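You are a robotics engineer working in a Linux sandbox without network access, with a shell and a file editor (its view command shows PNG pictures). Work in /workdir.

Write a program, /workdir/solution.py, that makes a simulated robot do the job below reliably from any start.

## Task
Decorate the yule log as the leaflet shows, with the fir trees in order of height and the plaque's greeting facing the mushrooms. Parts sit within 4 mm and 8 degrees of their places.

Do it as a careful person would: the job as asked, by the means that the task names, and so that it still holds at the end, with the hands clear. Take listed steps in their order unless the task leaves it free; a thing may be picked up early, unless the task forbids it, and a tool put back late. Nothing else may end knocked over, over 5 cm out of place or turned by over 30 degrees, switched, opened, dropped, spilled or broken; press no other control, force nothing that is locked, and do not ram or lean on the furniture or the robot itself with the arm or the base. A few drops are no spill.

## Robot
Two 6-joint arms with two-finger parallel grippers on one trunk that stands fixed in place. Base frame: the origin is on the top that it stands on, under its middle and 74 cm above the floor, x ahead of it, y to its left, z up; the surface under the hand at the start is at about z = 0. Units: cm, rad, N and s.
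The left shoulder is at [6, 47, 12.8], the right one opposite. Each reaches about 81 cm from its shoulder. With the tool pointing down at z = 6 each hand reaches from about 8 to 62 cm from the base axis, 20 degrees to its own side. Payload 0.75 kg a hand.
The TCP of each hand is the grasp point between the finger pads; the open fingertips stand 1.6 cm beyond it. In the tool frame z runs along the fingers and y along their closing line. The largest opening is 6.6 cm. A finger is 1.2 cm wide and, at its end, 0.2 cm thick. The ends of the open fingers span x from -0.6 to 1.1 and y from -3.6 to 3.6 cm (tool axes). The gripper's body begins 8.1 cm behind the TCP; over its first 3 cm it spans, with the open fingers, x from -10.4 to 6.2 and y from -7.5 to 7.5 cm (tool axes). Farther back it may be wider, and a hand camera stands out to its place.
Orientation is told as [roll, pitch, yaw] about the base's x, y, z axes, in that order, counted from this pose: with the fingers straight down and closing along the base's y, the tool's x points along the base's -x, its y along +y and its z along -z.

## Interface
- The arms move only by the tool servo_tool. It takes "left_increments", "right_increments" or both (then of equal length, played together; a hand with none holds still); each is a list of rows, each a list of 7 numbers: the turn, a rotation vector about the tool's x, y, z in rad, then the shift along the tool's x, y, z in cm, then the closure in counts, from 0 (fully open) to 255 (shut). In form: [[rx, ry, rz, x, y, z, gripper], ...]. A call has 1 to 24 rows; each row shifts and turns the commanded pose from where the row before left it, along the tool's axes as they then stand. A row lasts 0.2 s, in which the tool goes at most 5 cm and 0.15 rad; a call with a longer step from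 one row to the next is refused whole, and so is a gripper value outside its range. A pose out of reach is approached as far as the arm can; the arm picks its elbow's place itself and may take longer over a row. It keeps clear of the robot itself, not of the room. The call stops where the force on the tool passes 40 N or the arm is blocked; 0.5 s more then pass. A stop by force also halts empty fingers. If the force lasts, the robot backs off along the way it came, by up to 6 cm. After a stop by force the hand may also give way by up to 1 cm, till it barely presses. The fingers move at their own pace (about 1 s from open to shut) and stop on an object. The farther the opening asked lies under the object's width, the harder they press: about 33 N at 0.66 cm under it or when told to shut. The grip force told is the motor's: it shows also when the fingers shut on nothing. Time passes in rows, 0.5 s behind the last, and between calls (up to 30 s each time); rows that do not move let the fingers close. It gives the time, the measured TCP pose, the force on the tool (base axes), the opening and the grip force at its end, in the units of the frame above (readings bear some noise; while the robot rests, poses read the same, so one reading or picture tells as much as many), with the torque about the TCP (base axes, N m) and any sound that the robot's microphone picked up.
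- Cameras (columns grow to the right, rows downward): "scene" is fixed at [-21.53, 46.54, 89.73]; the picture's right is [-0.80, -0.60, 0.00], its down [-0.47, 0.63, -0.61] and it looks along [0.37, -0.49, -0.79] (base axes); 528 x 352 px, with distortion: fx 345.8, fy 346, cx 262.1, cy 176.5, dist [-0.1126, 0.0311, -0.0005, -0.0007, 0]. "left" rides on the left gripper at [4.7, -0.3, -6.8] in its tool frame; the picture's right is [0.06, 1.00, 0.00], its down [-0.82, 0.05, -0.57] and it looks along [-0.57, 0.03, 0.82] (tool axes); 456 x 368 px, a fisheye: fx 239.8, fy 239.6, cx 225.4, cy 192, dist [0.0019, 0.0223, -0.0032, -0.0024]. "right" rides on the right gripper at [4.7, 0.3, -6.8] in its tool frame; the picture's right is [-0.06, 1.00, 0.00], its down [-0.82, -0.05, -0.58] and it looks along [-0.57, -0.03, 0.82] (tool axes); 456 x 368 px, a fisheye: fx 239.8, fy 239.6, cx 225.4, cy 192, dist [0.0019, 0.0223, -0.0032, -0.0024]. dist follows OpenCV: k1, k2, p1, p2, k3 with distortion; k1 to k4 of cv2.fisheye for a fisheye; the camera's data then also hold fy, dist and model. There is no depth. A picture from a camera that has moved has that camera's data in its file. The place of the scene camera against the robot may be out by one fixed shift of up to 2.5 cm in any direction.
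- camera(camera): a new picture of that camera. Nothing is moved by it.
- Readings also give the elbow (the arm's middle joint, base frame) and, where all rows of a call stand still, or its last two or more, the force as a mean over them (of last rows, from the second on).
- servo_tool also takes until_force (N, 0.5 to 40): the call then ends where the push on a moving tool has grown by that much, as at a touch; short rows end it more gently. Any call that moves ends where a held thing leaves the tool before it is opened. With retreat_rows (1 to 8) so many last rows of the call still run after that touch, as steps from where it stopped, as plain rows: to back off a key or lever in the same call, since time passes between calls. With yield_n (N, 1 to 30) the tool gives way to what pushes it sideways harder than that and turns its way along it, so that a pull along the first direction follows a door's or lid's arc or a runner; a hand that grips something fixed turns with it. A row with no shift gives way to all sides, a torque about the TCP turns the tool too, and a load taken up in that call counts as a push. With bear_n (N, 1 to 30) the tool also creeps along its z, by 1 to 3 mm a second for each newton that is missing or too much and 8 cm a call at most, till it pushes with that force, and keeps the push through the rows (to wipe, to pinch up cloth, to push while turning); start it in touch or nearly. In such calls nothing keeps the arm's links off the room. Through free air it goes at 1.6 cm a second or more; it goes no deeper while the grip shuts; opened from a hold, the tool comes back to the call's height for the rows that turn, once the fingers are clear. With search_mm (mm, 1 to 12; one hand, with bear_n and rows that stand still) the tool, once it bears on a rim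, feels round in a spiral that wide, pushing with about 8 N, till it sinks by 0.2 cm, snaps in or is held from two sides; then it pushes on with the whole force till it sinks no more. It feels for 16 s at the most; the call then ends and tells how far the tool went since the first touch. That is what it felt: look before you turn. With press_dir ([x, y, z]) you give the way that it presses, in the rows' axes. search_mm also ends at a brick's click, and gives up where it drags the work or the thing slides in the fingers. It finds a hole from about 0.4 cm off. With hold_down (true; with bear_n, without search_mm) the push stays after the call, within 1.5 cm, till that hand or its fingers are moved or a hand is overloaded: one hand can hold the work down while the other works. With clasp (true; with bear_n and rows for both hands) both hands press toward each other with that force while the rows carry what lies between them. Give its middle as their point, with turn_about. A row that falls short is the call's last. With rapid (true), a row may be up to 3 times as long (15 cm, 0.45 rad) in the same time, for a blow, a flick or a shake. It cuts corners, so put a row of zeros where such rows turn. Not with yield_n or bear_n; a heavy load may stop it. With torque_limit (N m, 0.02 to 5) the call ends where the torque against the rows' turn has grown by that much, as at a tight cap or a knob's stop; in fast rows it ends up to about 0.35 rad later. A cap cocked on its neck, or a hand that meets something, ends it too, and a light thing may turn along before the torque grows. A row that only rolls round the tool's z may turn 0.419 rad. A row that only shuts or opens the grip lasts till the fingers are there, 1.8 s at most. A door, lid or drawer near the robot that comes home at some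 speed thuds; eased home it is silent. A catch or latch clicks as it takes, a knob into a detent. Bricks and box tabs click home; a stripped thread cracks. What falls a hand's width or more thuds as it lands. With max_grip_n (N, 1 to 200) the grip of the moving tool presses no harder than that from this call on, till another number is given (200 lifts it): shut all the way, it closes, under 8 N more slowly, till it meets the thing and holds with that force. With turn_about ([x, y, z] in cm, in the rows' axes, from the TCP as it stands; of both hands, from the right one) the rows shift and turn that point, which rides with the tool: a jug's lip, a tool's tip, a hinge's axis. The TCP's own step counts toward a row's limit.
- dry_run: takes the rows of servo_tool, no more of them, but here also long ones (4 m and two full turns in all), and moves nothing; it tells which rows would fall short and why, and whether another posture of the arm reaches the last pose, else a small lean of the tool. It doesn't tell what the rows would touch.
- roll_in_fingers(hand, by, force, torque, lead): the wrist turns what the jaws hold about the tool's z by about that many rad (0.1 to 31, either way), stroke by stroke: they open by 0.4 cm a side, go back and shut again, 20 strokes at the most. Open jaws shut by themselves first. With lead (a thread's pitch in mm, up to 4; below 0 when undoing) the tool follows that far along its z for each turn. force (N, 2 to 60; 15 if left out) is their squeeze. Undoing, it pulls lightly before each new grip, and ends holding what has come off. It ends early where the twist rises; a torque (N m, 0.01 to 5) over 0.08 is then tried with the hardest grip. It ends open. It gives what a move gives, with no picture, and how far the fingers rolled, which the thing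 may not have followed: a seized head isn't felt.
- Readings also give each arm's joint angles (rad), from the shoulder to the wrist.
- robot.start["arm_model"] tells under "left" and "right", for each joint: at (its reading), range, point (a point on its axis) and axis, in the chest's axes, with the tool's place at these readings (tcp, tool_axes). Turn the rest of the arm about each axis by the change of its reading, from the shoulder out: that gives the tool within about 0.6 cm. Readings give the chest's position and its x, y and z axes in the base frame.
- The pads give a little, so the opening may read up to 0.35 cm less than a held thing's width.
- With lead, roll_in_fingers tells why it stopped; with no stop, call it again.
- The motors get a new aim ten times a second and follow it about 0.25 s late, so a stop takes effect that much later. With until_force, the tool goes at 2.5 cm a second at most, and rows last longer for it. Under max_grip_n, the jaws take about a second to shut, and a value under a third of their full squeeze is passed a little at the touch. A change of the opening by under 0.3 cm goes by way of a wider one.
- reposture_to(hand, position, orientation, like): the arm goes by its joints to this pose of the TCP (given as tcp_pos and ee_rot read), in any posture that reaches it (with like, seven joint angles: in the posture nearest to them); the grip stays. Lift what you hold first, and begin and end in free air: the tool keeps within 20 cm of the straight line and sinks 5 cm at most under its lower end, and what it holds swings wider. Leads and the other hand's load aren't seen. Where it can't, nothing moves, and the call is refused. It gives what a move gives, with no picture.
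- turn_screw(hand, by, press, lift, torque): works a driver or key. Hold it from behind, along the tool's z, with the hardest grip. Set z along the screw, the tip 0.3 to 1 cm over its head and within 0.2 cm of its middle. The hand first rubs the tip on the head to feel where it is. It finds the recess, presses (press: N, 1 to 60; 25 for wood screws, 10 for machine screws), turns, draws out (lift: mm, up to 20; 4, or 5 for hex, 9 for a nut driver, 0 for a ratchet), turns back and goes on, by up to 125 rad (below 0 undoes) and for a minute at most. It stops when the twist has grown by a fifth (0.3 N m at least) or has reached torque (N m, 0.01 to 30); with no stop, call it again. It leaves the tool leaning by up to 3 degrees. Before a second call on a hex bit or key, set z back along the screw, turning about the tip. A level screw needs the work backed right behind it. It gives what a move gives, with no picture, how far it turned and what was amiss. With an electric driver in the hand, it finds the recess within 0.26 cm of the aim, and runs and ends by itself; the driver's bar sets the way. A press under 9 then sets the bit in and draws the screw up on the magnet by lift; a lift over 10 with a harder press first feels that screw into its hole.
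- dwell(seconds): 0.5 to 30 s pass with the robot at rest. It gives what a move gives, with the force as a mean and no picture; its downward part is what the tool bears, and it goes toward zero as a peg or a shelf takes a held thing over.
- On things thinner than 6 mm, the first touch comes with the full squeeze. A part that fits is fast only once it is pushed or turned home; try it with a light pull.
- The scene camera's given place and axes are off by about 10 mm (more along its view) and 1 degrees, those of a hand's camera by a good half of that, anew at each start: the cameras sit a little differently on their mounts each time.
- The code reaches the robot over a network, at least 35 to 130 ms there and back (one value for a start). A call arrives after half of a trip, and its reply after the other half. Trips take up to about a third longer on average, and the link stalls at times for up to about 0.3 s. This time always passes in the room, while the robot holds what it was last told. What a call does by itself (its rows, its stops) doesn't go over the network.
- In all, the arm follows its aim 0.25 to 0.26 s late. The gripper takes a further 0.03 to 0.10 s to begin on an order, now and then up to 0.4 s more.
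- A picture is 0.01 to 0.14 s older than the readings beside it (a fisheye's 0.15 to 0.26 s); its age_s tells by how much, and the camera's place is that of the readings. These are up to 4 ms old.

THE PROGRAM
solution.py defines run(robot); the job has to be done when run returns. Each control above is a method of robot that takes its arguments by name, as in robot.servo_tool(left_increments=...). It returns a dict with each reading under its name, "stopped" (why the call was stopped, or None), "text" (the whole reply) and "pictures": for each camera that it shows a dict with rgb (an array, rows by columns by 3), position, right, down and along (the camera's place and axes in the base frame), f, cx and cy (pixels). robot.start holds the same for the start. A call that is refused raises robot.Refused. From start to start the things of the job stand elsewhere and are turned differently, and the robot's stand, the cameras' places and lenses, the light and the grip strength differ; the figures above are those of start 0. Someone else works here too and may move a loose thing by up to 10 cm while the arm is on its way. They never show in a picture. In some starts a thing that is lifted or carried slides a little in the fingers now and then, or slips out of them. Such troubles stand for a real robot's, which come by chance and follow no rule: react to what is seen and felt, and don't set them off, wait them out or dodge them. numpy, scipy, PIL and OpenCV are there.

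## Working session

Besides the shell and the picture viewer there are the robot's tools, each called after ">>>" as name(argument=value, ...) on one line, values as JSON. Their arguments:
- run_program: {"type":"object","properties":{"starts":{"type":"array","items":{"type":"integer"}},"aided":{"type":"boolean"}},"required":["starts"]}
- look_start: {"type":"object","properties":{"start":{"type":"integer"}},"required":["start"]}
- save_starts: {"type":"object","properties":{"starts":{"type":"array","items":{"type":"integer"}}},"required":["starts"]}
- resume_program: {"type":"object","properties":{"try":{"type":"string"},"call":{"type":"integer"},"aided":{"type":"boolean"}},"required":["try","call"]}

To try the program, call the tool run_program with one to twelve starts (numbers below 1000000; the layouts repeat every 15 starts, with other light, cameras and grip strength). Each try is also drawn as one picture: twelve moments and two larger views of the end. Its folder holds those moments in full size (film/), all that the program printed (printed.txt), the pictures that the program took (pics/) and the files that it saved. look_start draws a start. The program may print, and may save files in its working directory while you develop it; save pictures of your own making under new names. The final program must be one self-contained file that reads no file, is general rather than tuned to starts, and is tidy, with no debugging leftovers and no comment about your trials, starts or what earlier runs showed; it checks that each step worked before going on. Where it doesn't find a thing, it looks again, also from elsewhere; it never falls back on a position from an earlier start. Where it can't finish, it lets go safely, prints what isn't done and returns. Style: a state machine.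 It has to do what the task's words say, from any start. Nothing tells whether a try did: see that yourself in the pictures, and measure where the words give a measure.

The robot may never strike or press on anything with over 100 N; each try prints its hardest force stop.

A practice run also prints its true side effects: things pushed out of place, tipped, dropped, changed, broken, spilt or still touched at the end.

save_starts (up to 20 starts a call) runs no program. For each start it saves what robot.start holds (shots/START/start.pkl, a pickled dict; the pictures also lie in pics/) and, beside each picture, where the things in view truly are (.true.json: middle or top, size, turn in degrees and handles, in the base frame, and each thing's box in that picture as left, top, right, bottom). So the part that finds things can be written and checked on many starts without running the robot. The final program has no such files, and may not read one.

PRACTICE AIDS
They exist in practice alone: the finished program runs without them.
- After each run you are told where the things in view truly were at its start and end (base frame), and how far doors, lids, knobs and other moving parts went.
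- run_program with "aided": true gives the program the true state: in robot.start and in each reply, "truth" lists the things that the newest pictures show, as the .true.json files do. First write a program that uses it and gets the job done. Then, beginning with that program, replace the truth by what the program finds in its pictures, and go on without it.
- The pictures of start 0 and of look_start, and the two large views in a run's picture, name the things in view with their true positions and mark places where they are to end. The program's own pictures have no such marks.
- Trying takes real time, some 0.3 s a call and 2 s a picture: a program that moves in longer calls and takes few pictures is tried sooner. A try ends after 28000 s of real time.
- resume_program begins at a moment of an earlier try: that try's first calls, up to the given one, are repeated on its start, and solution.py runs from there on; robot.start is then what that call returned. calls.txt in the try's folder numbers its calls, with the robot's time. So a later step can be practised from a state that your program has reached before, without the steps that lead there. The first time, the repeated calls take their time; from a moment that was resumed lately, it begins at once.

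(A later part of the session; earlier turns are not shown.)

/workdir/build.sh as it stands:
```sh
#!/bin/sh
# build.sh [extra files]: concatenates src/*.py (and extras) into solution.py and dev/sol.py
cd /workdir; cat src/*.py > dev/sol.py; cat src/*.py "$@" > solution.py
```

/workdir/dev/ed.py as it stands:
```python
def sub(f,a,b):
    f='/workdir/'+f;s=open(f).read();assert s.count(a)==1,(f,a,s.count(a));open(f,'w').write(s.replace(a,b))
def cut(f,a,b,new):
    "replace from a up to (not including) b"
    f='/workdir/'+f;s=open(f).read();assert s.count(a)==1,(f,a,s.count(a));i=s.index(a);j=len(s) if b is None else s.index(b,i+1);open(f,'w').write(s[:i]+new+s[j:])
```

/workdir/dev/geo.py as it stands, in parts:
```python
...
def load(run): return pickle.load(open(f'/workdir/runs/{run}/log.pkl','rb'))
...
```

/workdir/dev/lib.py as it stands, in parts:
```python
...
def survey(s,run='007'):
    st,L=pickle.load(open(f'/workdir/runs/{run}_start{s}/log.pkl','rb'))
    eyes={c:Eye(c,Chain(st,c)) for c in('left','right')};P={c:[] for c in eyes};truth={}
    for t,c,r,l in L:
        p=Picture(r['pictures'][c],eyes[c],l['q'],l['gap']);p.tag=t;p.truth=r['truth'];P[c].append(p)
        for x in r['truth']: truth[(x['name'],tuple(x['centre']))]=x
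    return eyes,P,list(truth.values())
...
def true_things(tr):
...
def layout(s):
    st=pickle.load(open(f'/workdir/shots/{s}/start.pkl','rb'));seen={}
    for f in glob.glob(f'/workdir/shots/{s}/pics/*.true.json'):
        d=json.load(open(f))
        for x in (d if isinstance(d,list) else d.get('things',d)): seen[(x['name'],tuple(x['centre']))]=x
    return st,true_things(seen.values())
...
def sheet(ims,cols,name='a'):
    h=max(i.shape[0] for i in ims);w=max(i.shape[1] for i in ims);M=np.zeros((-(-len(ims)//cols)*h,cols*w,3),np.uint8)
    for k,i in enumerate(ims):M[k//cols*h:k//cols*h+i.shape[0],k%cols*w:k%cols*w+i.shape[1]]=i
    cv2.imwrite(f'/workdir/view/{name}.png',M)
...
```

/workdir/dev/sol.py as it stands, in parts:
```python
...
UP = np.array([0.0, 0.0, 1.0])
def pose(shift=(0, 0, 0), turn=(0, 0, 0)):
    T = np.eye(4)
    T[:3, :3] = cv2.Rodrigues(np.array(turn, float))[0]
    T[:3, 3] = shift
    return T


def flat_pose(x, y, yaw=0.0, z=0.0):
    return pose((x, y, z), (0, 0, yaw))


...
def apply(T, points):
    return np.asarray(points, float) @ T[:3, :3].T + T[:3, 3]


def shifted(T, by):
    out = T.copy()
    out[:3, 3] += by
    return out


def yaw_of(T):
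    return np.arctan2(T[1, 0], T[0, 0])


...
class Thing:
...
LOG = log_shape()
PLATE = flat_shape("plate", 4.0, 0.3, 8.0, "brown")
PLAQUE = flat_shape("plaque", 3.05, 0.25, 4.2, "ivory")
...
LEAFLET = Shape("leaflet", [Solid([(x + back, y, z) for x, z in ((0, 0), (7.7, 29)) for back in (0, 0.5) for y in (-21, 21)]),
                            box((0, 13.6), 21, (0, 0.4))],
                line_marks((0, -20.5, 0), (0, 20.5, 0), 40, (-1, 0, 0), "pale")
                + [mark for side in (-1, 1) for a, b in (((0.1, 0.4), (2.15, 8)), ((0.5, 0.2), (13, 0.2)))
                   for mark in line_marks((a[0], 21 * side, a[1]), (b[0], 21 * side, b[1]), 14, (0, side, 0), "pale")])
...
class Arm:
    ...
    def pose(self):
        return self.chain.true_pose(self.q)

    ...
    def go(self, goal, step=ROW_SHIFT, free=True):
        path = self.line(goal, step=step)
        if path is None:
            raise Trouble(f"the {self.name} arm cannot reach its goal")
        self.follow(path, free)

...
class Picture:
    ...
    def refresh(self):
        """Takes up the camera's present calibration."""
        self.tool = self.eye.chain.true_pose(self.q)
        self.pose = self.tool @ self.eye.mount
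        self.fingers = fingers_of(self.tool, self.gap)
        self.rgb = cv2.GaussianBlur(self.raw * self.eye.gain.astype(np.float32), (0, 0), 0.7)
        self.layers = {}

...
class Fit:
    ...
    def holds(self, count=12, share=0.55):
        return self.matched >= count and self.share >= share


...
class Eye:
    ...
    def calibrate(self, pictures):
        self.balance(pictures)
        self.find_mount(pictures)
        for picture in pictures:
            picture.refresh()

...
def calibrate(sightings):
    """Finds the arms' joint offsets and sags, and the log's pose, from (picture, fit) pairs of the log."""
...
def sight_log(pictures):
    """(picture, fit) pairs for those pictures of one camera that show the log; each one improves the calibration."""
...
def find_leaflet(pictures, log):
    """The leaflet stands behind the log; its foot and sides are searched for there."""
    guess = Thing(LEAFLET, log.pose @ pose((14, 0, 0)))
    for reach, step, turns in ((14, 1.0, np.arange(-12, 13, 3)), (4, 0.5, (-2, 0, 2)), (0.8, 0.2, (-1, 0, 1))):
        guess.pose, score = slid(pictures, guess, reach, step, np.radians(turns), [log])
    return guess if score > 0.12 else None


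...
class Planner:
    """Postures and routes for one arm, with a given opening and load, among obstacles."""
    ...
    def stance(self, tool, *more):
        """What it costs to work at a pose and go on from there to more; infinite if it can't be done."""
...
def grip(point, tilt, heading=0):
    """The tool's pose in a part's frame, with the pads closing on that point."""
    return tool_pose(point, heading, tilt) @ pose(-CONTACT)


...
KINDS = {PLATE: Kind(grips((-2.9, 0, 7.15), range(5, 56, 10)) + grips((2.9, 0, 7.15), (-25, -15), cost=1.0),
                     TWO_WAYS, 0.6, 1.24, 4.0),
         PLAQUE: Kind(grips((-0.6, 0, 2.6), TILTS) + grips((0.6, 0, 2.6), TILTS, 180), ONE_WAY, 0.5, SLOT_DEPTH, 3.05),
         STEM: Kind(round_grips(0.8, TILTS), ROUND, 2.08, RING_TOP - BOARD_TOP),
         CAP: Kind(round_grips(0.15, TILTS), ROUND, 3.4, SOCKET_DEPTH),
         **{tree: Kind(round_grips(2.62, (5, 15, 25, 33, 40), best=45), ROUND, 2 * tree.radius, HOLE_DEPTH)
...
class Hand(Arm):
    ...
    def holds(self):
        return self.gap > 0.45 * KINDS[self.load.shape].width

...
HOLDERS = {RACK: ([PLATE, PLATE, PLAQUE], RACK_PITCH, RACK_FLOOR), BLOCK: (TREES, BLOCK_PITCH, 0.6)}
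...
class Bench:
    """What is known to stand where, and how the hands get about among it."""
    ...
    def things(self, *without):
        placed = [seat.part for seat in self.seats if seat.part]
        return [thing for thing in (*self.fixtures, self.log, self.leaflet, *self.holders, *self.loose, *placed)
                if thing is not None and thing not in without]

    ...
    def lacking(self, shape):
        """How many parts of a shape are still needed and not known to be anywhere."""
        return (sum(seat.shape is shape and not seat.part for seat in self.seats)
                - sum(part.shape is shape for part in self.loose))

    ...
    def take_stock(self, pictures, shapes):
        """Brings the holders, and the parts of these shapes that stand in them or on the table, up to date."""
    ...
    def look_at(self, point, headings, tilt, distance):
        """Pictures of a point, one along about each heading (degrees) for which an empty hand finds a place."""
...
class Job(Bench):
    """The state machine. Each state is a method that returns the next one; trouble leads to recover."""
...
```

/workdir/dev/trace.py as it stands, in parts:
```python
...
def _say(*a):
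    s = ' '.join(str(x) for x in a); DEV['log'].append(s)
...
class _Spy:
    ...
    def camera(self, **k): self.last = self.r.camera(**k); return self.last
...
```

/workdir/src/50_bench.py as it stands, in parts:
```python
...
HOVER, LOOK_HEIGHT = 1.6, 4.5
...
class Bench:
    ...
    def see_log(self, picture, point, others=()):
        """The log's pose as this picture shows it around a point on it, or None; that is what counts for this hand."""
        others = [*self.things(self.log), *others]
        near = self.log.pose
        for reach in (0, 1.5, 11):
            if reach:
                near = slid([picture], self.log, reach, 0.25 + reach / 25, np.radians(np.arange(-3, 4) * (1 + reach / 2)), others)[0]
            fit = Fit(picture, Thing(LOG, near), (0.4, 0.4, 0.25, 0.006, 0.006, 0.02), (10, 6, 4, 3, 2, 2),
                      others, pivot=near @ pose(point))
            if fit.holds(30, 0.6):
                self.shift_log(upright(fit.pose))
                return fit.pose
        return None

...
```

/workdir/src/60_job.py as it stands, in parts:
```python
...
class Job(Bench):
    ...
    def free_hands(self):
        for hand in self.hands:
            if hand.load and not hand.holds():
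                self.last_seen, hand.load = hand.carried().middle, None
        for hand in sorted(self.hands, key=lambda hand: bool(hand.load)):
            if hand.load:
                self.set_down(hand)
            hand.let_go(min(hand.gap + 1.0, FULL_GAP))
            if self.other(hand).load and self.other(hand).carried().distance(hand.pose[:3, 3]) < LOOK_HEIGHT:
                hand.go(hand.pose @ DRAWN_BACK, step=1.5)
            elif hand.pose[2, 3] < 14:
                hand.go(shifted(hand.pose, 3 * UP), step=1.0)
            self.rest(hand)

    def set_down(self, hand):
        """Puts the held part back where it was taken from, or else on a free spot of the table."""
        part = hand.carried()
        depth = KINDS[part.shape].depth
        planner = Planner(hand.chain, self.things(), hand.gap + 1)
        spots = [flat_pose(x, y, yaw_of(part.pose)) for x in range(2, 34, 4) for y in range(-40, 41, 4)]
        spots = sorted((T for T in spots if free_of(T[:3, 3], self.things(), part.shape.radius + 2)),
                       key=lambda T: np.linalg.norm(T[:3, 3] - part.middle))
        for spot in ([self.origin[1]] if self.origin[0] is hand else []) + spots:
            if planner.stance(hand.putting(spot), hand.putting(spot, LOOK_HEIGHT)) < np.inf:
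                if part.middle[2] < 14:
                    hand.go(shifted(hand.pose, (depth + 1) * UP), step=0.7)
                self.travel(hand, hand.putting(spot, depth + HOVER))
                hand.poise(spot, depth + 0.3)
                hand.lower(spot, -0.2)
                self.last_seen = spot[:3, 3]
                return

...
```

```bash
cd /workdir/dev; cat p2.py; cat > reg.py <<'E'
# offline replay of the survey on the pictures of run 007
from lib import *
class R: pass
for s in map(int,sys.argv[1:]):
    t0=time.time();eyes,P,tr=survey(s);T=true_things(tr)
    st,_=pickle.load(open(f'/workdir/runs/007_start{s}/log.pkl','rb'));r=R();r.start=st;b=Bench(r);S=[]
    for c in eyes:
        eyes[c].calibrate(P[c]);S+=sight_log([p for p in P[c] if p.tag[0]=='l' or 1][2:-2])
    b.log=Thing(LOG,calibrate(S));A=P['left']+P['right']
    for p in A:p.refresh()
    b.leaflet=find_leaflet(A,b.log);b.take_stock(A,KINDS)
    err=lambda t:min(np.linalg.norm(t.pose[:2,3]-u.pose[:2,3]) for u in T if u.shape is t.shape)
    print(s,len(S),np.array([f.share for _,f in S]),'log %.2f leaflet %.2f'%(err(b.log),err(b.leaflet)),'lack',[k.kind for k in KINDS if b.lacking(k)],'max',round(max(map(err,b.loose+b.holders)),2),round(time.time()-t0))
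E
(python reg.py 0 1 2 3 4 5 > /tmp/r1 2>&1 & python reg.py 6 7 8 9 10 11 > /tmp/r2 2>&1; wait); cat /tmp/r1 /tmp/r2
```

```text
from lib import *
def hd(T):return round(np.degrees(np.arctan2(T[0,1],-T[1,1]))+180)%360
def tl(T):
    h=np.radians(hd(T));return round(np.degrees(np.arctan2(T[:2,2]@[np.cos(h),np.sin(h)],-T[2,2])))
class R:pass
for s in map(int,sys.argv[1:]):
    st,T=layout(s);r=R();r.start=st;j=Job(r);t0=time.time()
    j.log=[t for t in T if t.shape is LOG][0];j.leaflet=[t for t in T if t.shape is LEAFLET][0];j.holders=[t for t in T if t.shape in HOLDERS];j.loose=[t for t in T if t.shape in KINDS]
    for h in j.hands:h.q=h.chain.posture(h.viewpoint(*REST));h.follow=(lambda h:lambda p:setattr(h,'q',p[-1]) or L.append(len(p)))(h)
    print('== start',s,len(T));out=[]
    for step in j.steps:
        for _ in step:
            seats=[x for x in step if not x.part];parts=[p for p in j.loose if p.shape is seats[0].shape];L=[]
            if not parts: continue
            seat,part,moves=j.plan(parts,seats)
            if moves is None: print('  NO PLAN',seat.name,part.pose[:2,3]);seat.part=part;part.pose=j.log.pose@seat.local;j.loose.remove(part);continue
            k=KINDS[part.shape];msg=''
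            try:
                for n,m in enumerate(moves):
                    h=m.hand;h.gap=k.open_gap
                    if n==0:
                        j.rest(j.other(h));j.travel(h,shifted(m.source@m.grip,LOOK_HEIGHT*UP));j.loose.remove(part);h.q=h.chain.posture(shifted(m.source@m.grip,(k.depth+1.2)*UP))
                    else:
                        j.travel(h,m.source@m.grip@pose((0,0,-LOOK_HEIGHT)));h.q=h.chain.posture(m.source@m.grip);g=j.other(h);g.load=None;g.q=g.chain.posture(g.pose@pose((0,0,-LOOK_HEIGHT)))
                    h.load=Thing(part.shape,inverse(m.grip));h.gap=k.width
                    if n: j.rest(g)
                    j.travel(h,shifted(m.target,seat.aside+(k.depth+HOVER)*UP if m is moves[-1] else 0)@m.grip)
            except Trouble as e: msg=str(e)
            if part in j.loose:j.loose.remove(part)
            h.load=None;h.gap=k.loose_gap;h.q=h.chain.posture(shifted(m.target@m.grip,LOOK_HEIGHT*UP));seat.part=part;part.pose=m.target
            if h.q is None: msg+=' cannot rise';h.q=h.chain.posture(shifted(m.target@m.grip,2*UP))
            if len(sys.argv)<4 or msg or len(moves)>1 or moves[0].cost>3:print(' ',seat.name,' | '.join(f'{m.hand.name} c{m.cost:.1f} t{tl(m.source@m.grip)} h{hd(m.source@m.grip)}->{hd(m.target@m.grip)}' for m in moves),moves[0].target[:2,3] if len(moves)>1 else '',L,msg)
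    print(round(time.time()-t0,1))
0 8 [0.85 0.91 0.91 0.99 0.99 1.   0.95 0.99] log 0.39 leaflet 0.37 lack [] max 0.58 27
1 8 [0.97 0.96 0.88 1.   0.98 0.98 0.96 0.98] log 0.97 leaflet 0.91 lack [] max 1.41 25
2 8 [0.91 0.92 0.88 0.98 0.99 0.97 0.87 1.  ] log 1.00 leaflet 0.97 lack [] max 1.26 26
3 8 [1.   0.98 0.92 0.99 0.91 0.9  0.88 0.99] log 0.27 leaflet 0.53 lack [] max 0.47 24
4 8 [0.92 0.99 0.97 1.   0.97 0.93 0.89 0.99] log 0.30 leaflet 0.50 lack [] max 0.81 19
5 8 [0.96 0.98 0.91 0.99 0.98 0.99 0.88 0.99] log 0.53 leaflet 0.33 lack [] max 0.85 23
6 8 [0.95 0.98 0.87 0.99 0.92 0.96 0.93 0.91] log 0.07 leaflet 0.19 lack [] max 0.47 24
7 8 [0.96 0.99 0.97 1.   1.   0.99 0.99 0.99] log 0.76 leaflet 0.49 lack [] max 1.04 26
8 8 [0.96 0.98 0.96 0.99 0.99 1.   0.95 0.99] log 0.16 leaflet 0.15 lack [] max 0.38 26
9 8 [0.95 0.93 0.91 0.99 0.94 0.87 0.86 0.97] log 0.07 leaflet 0.29 lack [] max 0.45 23
10 8 [0.97 0.99 0.93 0.99 0.92 0.98 0.92 0.99] log 0.15 leaflet 0.06 lack [] max 0.75 21
11 8 [0.86 0.93 0.87 0.99 0.99 1.   1.   0.99] log 0.23 leaflet 0.46 lack [] max 0.61 21
```

```bash
cd /workdir/dev; python - <<'E'
from ed import *
sub('src/60_job.py',"""                self.last_seen = spot[:3, 3]
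                return""","""                self.loose.append(Thing(part.shape, spot))
                return""")
sub('src/60_job.py',"hand.go(shifted(hand.pose, 3 * UP), step=1.0)","hand.go(shifted(hand.pose, LOOK_HEIGHT * UP), step=1.0)")
sub('src/50_bench.py',"if fit.holds(30, 0.6):","if fit.holds(30, 0.55):")
E
cd ..; ./build.sh dev/trace.py; cd dev; (python p2.py 0 1 2 3 4 5 6 7 > /tmp/r1 2>&1 & python p2.py 8 9 10 11 12 13 14 > /tmp/r2 2>&1; wait); cat /tmp/r1 /tmp/r2 | cut -c1-170 | grep -v "^[0-9]"
```

```text
== start 0 16
  right end plate left c0.6 t55 h215->240 | right c5.2 t35 h60->0 [15. -5.] [11, 23, 9, 11, 16] 
== start 1 16
  right end plate left c0.6 t55 h14->240 | right c5.2 t35 h60->0 [15. -5.] [11, 25, 9, 11, 16] 
== start 2 16
  right end plate left c0.6 t55 h6->240 | right c5.2 t35 h60->0 [19. -5.] [12, 25, 8, 11, 16] 
== start 3 16
  right end plate left c0.6 t55 h21->240 | right c5.2 t35 h60->0 [19. -5.] [11, 25, 8, 11, 12] 
== start 4 16
  right end plate left c0.6 t55 h8->240 | right c5.2 t35 h60->0 [19. -5.] [12, 26, 8, 11, 16] 
== start 5 16
  right end plate left c0.6 t55 h191->240 | right c5.2 t35 h60->0 [15. -5.] [12, 23, 9, 11, 16] 
== start 6 16
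  right end plate left c1.1 t55 h31->240 | right c5.2 t35 h60->0 [15. -5.] [11, 25, 9, 11, 12] 
  NO PLAN plaque [34.8 28.2]
== start 7 16
  right end plate left c0.9 t-25 h357->60 | right c5.1 t35 h60->0 [19.  5.] [5, 19, 11, 10, 18] 
== start 8 16
  right end plate left c0.9 t-25 h358->60 | right c5.1 t35 h60->0 [19. -5.] [7, 26, 8, 13, 17] 
== start 9 16
  right end plate left c0.6 t55 h21->240 | right c5.2 t35 h60->0 [15. -5.] [11, 25, 9, 11, 15] 
  NO PLAN plaque [32.6 20.5]
== start 10 16
  right end plate left c0.6 t55 h180->240 | right c5.2 t35 h60->0 [15. -5.] [12, 22, 9, 11, 15] 
== start 11 16
  right end plate left c0.6 t55 h198->240 | right c5.2 t35 h60->0 [15. -5.] [12, 24, 9, 11, 15] 
== start 12 16
  right end plate left c1.0 t-25 h159->60 | right c5.1 t35 h60->0 [19.  5.] [8, 26, 11, 12, 19] 
  left cap right c3.8 t-15 h66->135  [12, 22] 
== start 13 16
  right end plate left c0.6 t55 h9->240 | right c5.2 t35 h60->0 [15. -5.] [12, 25, 9, 11, 16] 
== start 14 16
  right end plate left c0.6 t55 h32->240 | right c5.2 t35 h60->0 [15. -5.] [12, 26, 9, 11, 15] 
```

```bash
cd /workdir/dev; cat >> lib.py <<'E'
def topview(things,extra=(),s=8,axes=(1,0),size=(110,56)):
    "map seen from above: y to the left, x up"
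    im=np.full((size[1]*s,size[0]*s,3),255,np.uint8)
    def px(P):
        return np.round(np.c_[size[0]/2-P[:,1],48-P[:,0]]*s).astype(np.int32)
    for t,col in [(t,(0,0,0)) for t in things]+[(t,(0,0,255)) for t in extra]:
        for so in t.shape.bulk: cv2.polylines(im,[cv2.convexHull(px(apply(t.pose,so.corners)))],True,col,1,cv2.LINE_AA)
    return im
E
cat > p7.py <<'E'
from lib import *
class R:pass
ims=[]
for s in (6,9):
    st,T=layout(s);r=R();r.start=st;j=Job(r)
    j.log=[t for t in T if t.shape is LOG][0];j.leaflet=[t for t in T if t.shape is LEAFLET][0];j.holders=[t for t in T if t.shape in HOLDERS];j.loose=[t for t in T if t.shape in KINDS and t.shape is not PLATE]
    pl=[t for t in T if t.shape is PLAQUE][0];h=j.hands[0];P=Planner(h.chain,j.things(pl),2.7);print(s,pl.pose[:3,3],np.degrees(yaw_of(pl.pose)),j.leaflet.pose[:2,3])
    best=None
    for head in (0,180):
      for x in (-2.3,-1.2,0,1.2,2.3):
        row=[]
        for tilt in range(-45,56,10):
            c=min(P.stance(pl.pose@grip((x,0,z),tilt,head),shifted(pl.pose@grip((x,0,z),tilt,head),3*UP)) for z in(2.6,3.3));row.append(c)
        print(head,x,np.array(row).round(1))
    ims.append(topview(j.things())[:,:560])
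sheet(ims,2)
E
python p7.py
```

```text
6 [34.8 28.2  0.6] 31.0 [26.1  0.5]
0 -2.3 [inf inf inf inf inf inf inf inf inf inf inf]
0 -1.2 [inf inf inf inf inf inf inf inf inf inf inf]
0 0 [inf inf inf inf inf inf inf inf inf inf inf]
0 1.2 [inf inf inf inf inf inf inf inf inf inf inf]
0 2.3 [inf inf inf inf inf inf inf inf inf inf inf]
180 -2.3 [inf inf inf inf inf 0.8 1.3 inf inf inf inf]
180 -1.2 [inf inf inf inf inf 0.8 1.7 inf inf inf inf]
180 0 [inf inf inf inf 1.2 0.8 inf inf inf inf inf]
180 1.2 [inf inf inf inf 1.2 1.6 inf inf inf inf inf]
180 2.3 [inf inf inf inf 1.1 inf inf inf inf inf inf]
9 [32.6 20.5  0.6] 21.0 [ 27.51 -10.16]
0 -2.3 [inf inf inf inf inf inf inf inf inf inf 1.4]
0 -1.2 [inf inf inf inf inf 1.7 inf inf inf inf inf]
0 0 [inf inf inf inf inf inf inf inf inf inf inf]
0 1.2 [inf inf inf inf inf inf 1.9 inf inf inf inf]
0 2.3 [inf inf inf inf inf inf inf 1.1 inf inf inf]
180 -2.3 [inf inf inf inf inf 1.2 0.4 inf inf inf inf]
180 -1.2 [inf inf inf inf inf 0.8 0.1 inf inf inf inf]
180 0 [inf inf inf inf 1.1 0.2 0.4 inf inf inf inf]
180 1.2 [inf inf inf inf 0.4 0.1 inf inf inf inf inf]
180 2.3 [inf inf inf 0.7 0.1 0.1 inf inf inf inf inf]
```

View /workdir/view/a.png

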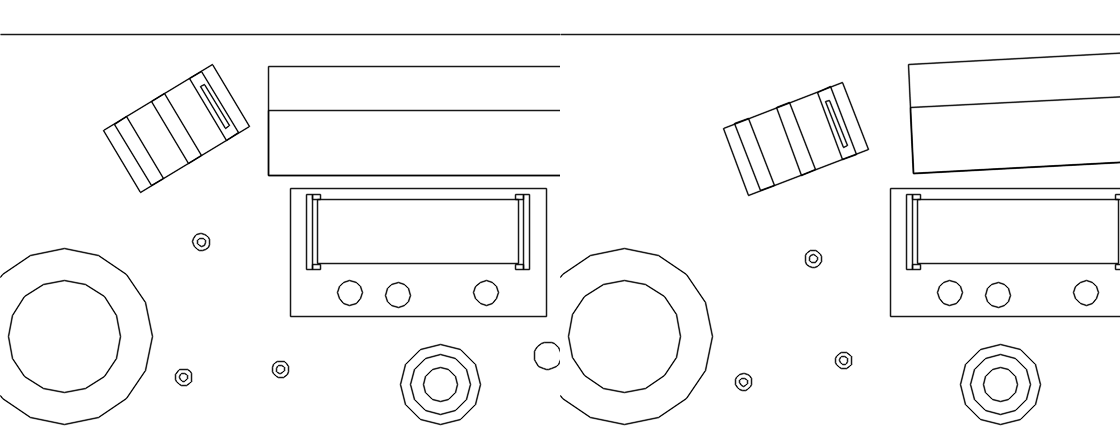

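```bash
cd /workdir
cat > dev/skip.py <<'E'
def _skip(self):
    _say('## SKIP', self.seat.name); print('skip', self.seat.name)
    self.seat.part = Thing(self.seat.shape, flat_pose(0, 0, 0, -50)); self.troubles = 0; self.shunned = []
    return self.choose
def search(self):
    pictures = self.look_at(np.r_[self.last_seen[:2], 2.0], (0, 120, 240), 10, 16)
    r = self.hands[0].robot.camera(camera='scene'); _say('  truth', [(x['name'].split()[-1], x['centre'], x['yaw'], x['tilt']) for x in r['truth'] if self.seat.shape.kind in x['name']])
    if pictures: self.take_stock(pictures, [self.seat.shape])
    if self.lacking(self.seat.shape) <= 0 and self.troubles < 3: return self.choose
    self.loose += [Thing(self.seat.shape, flat_pose(0, 0, 0, -50))] * 0
    return _skip(self)
Job.search = search
def inspect(self, old=Job.inspect):
    self.seats = [s for s in self.seats if s.part.pose[2, 3] > -1]
    return old(self)
Job.inspect = inspect
E
./build.sh dev/trace.py dev/skip.py && python -c "import solution"
```

```text
(no output)
```

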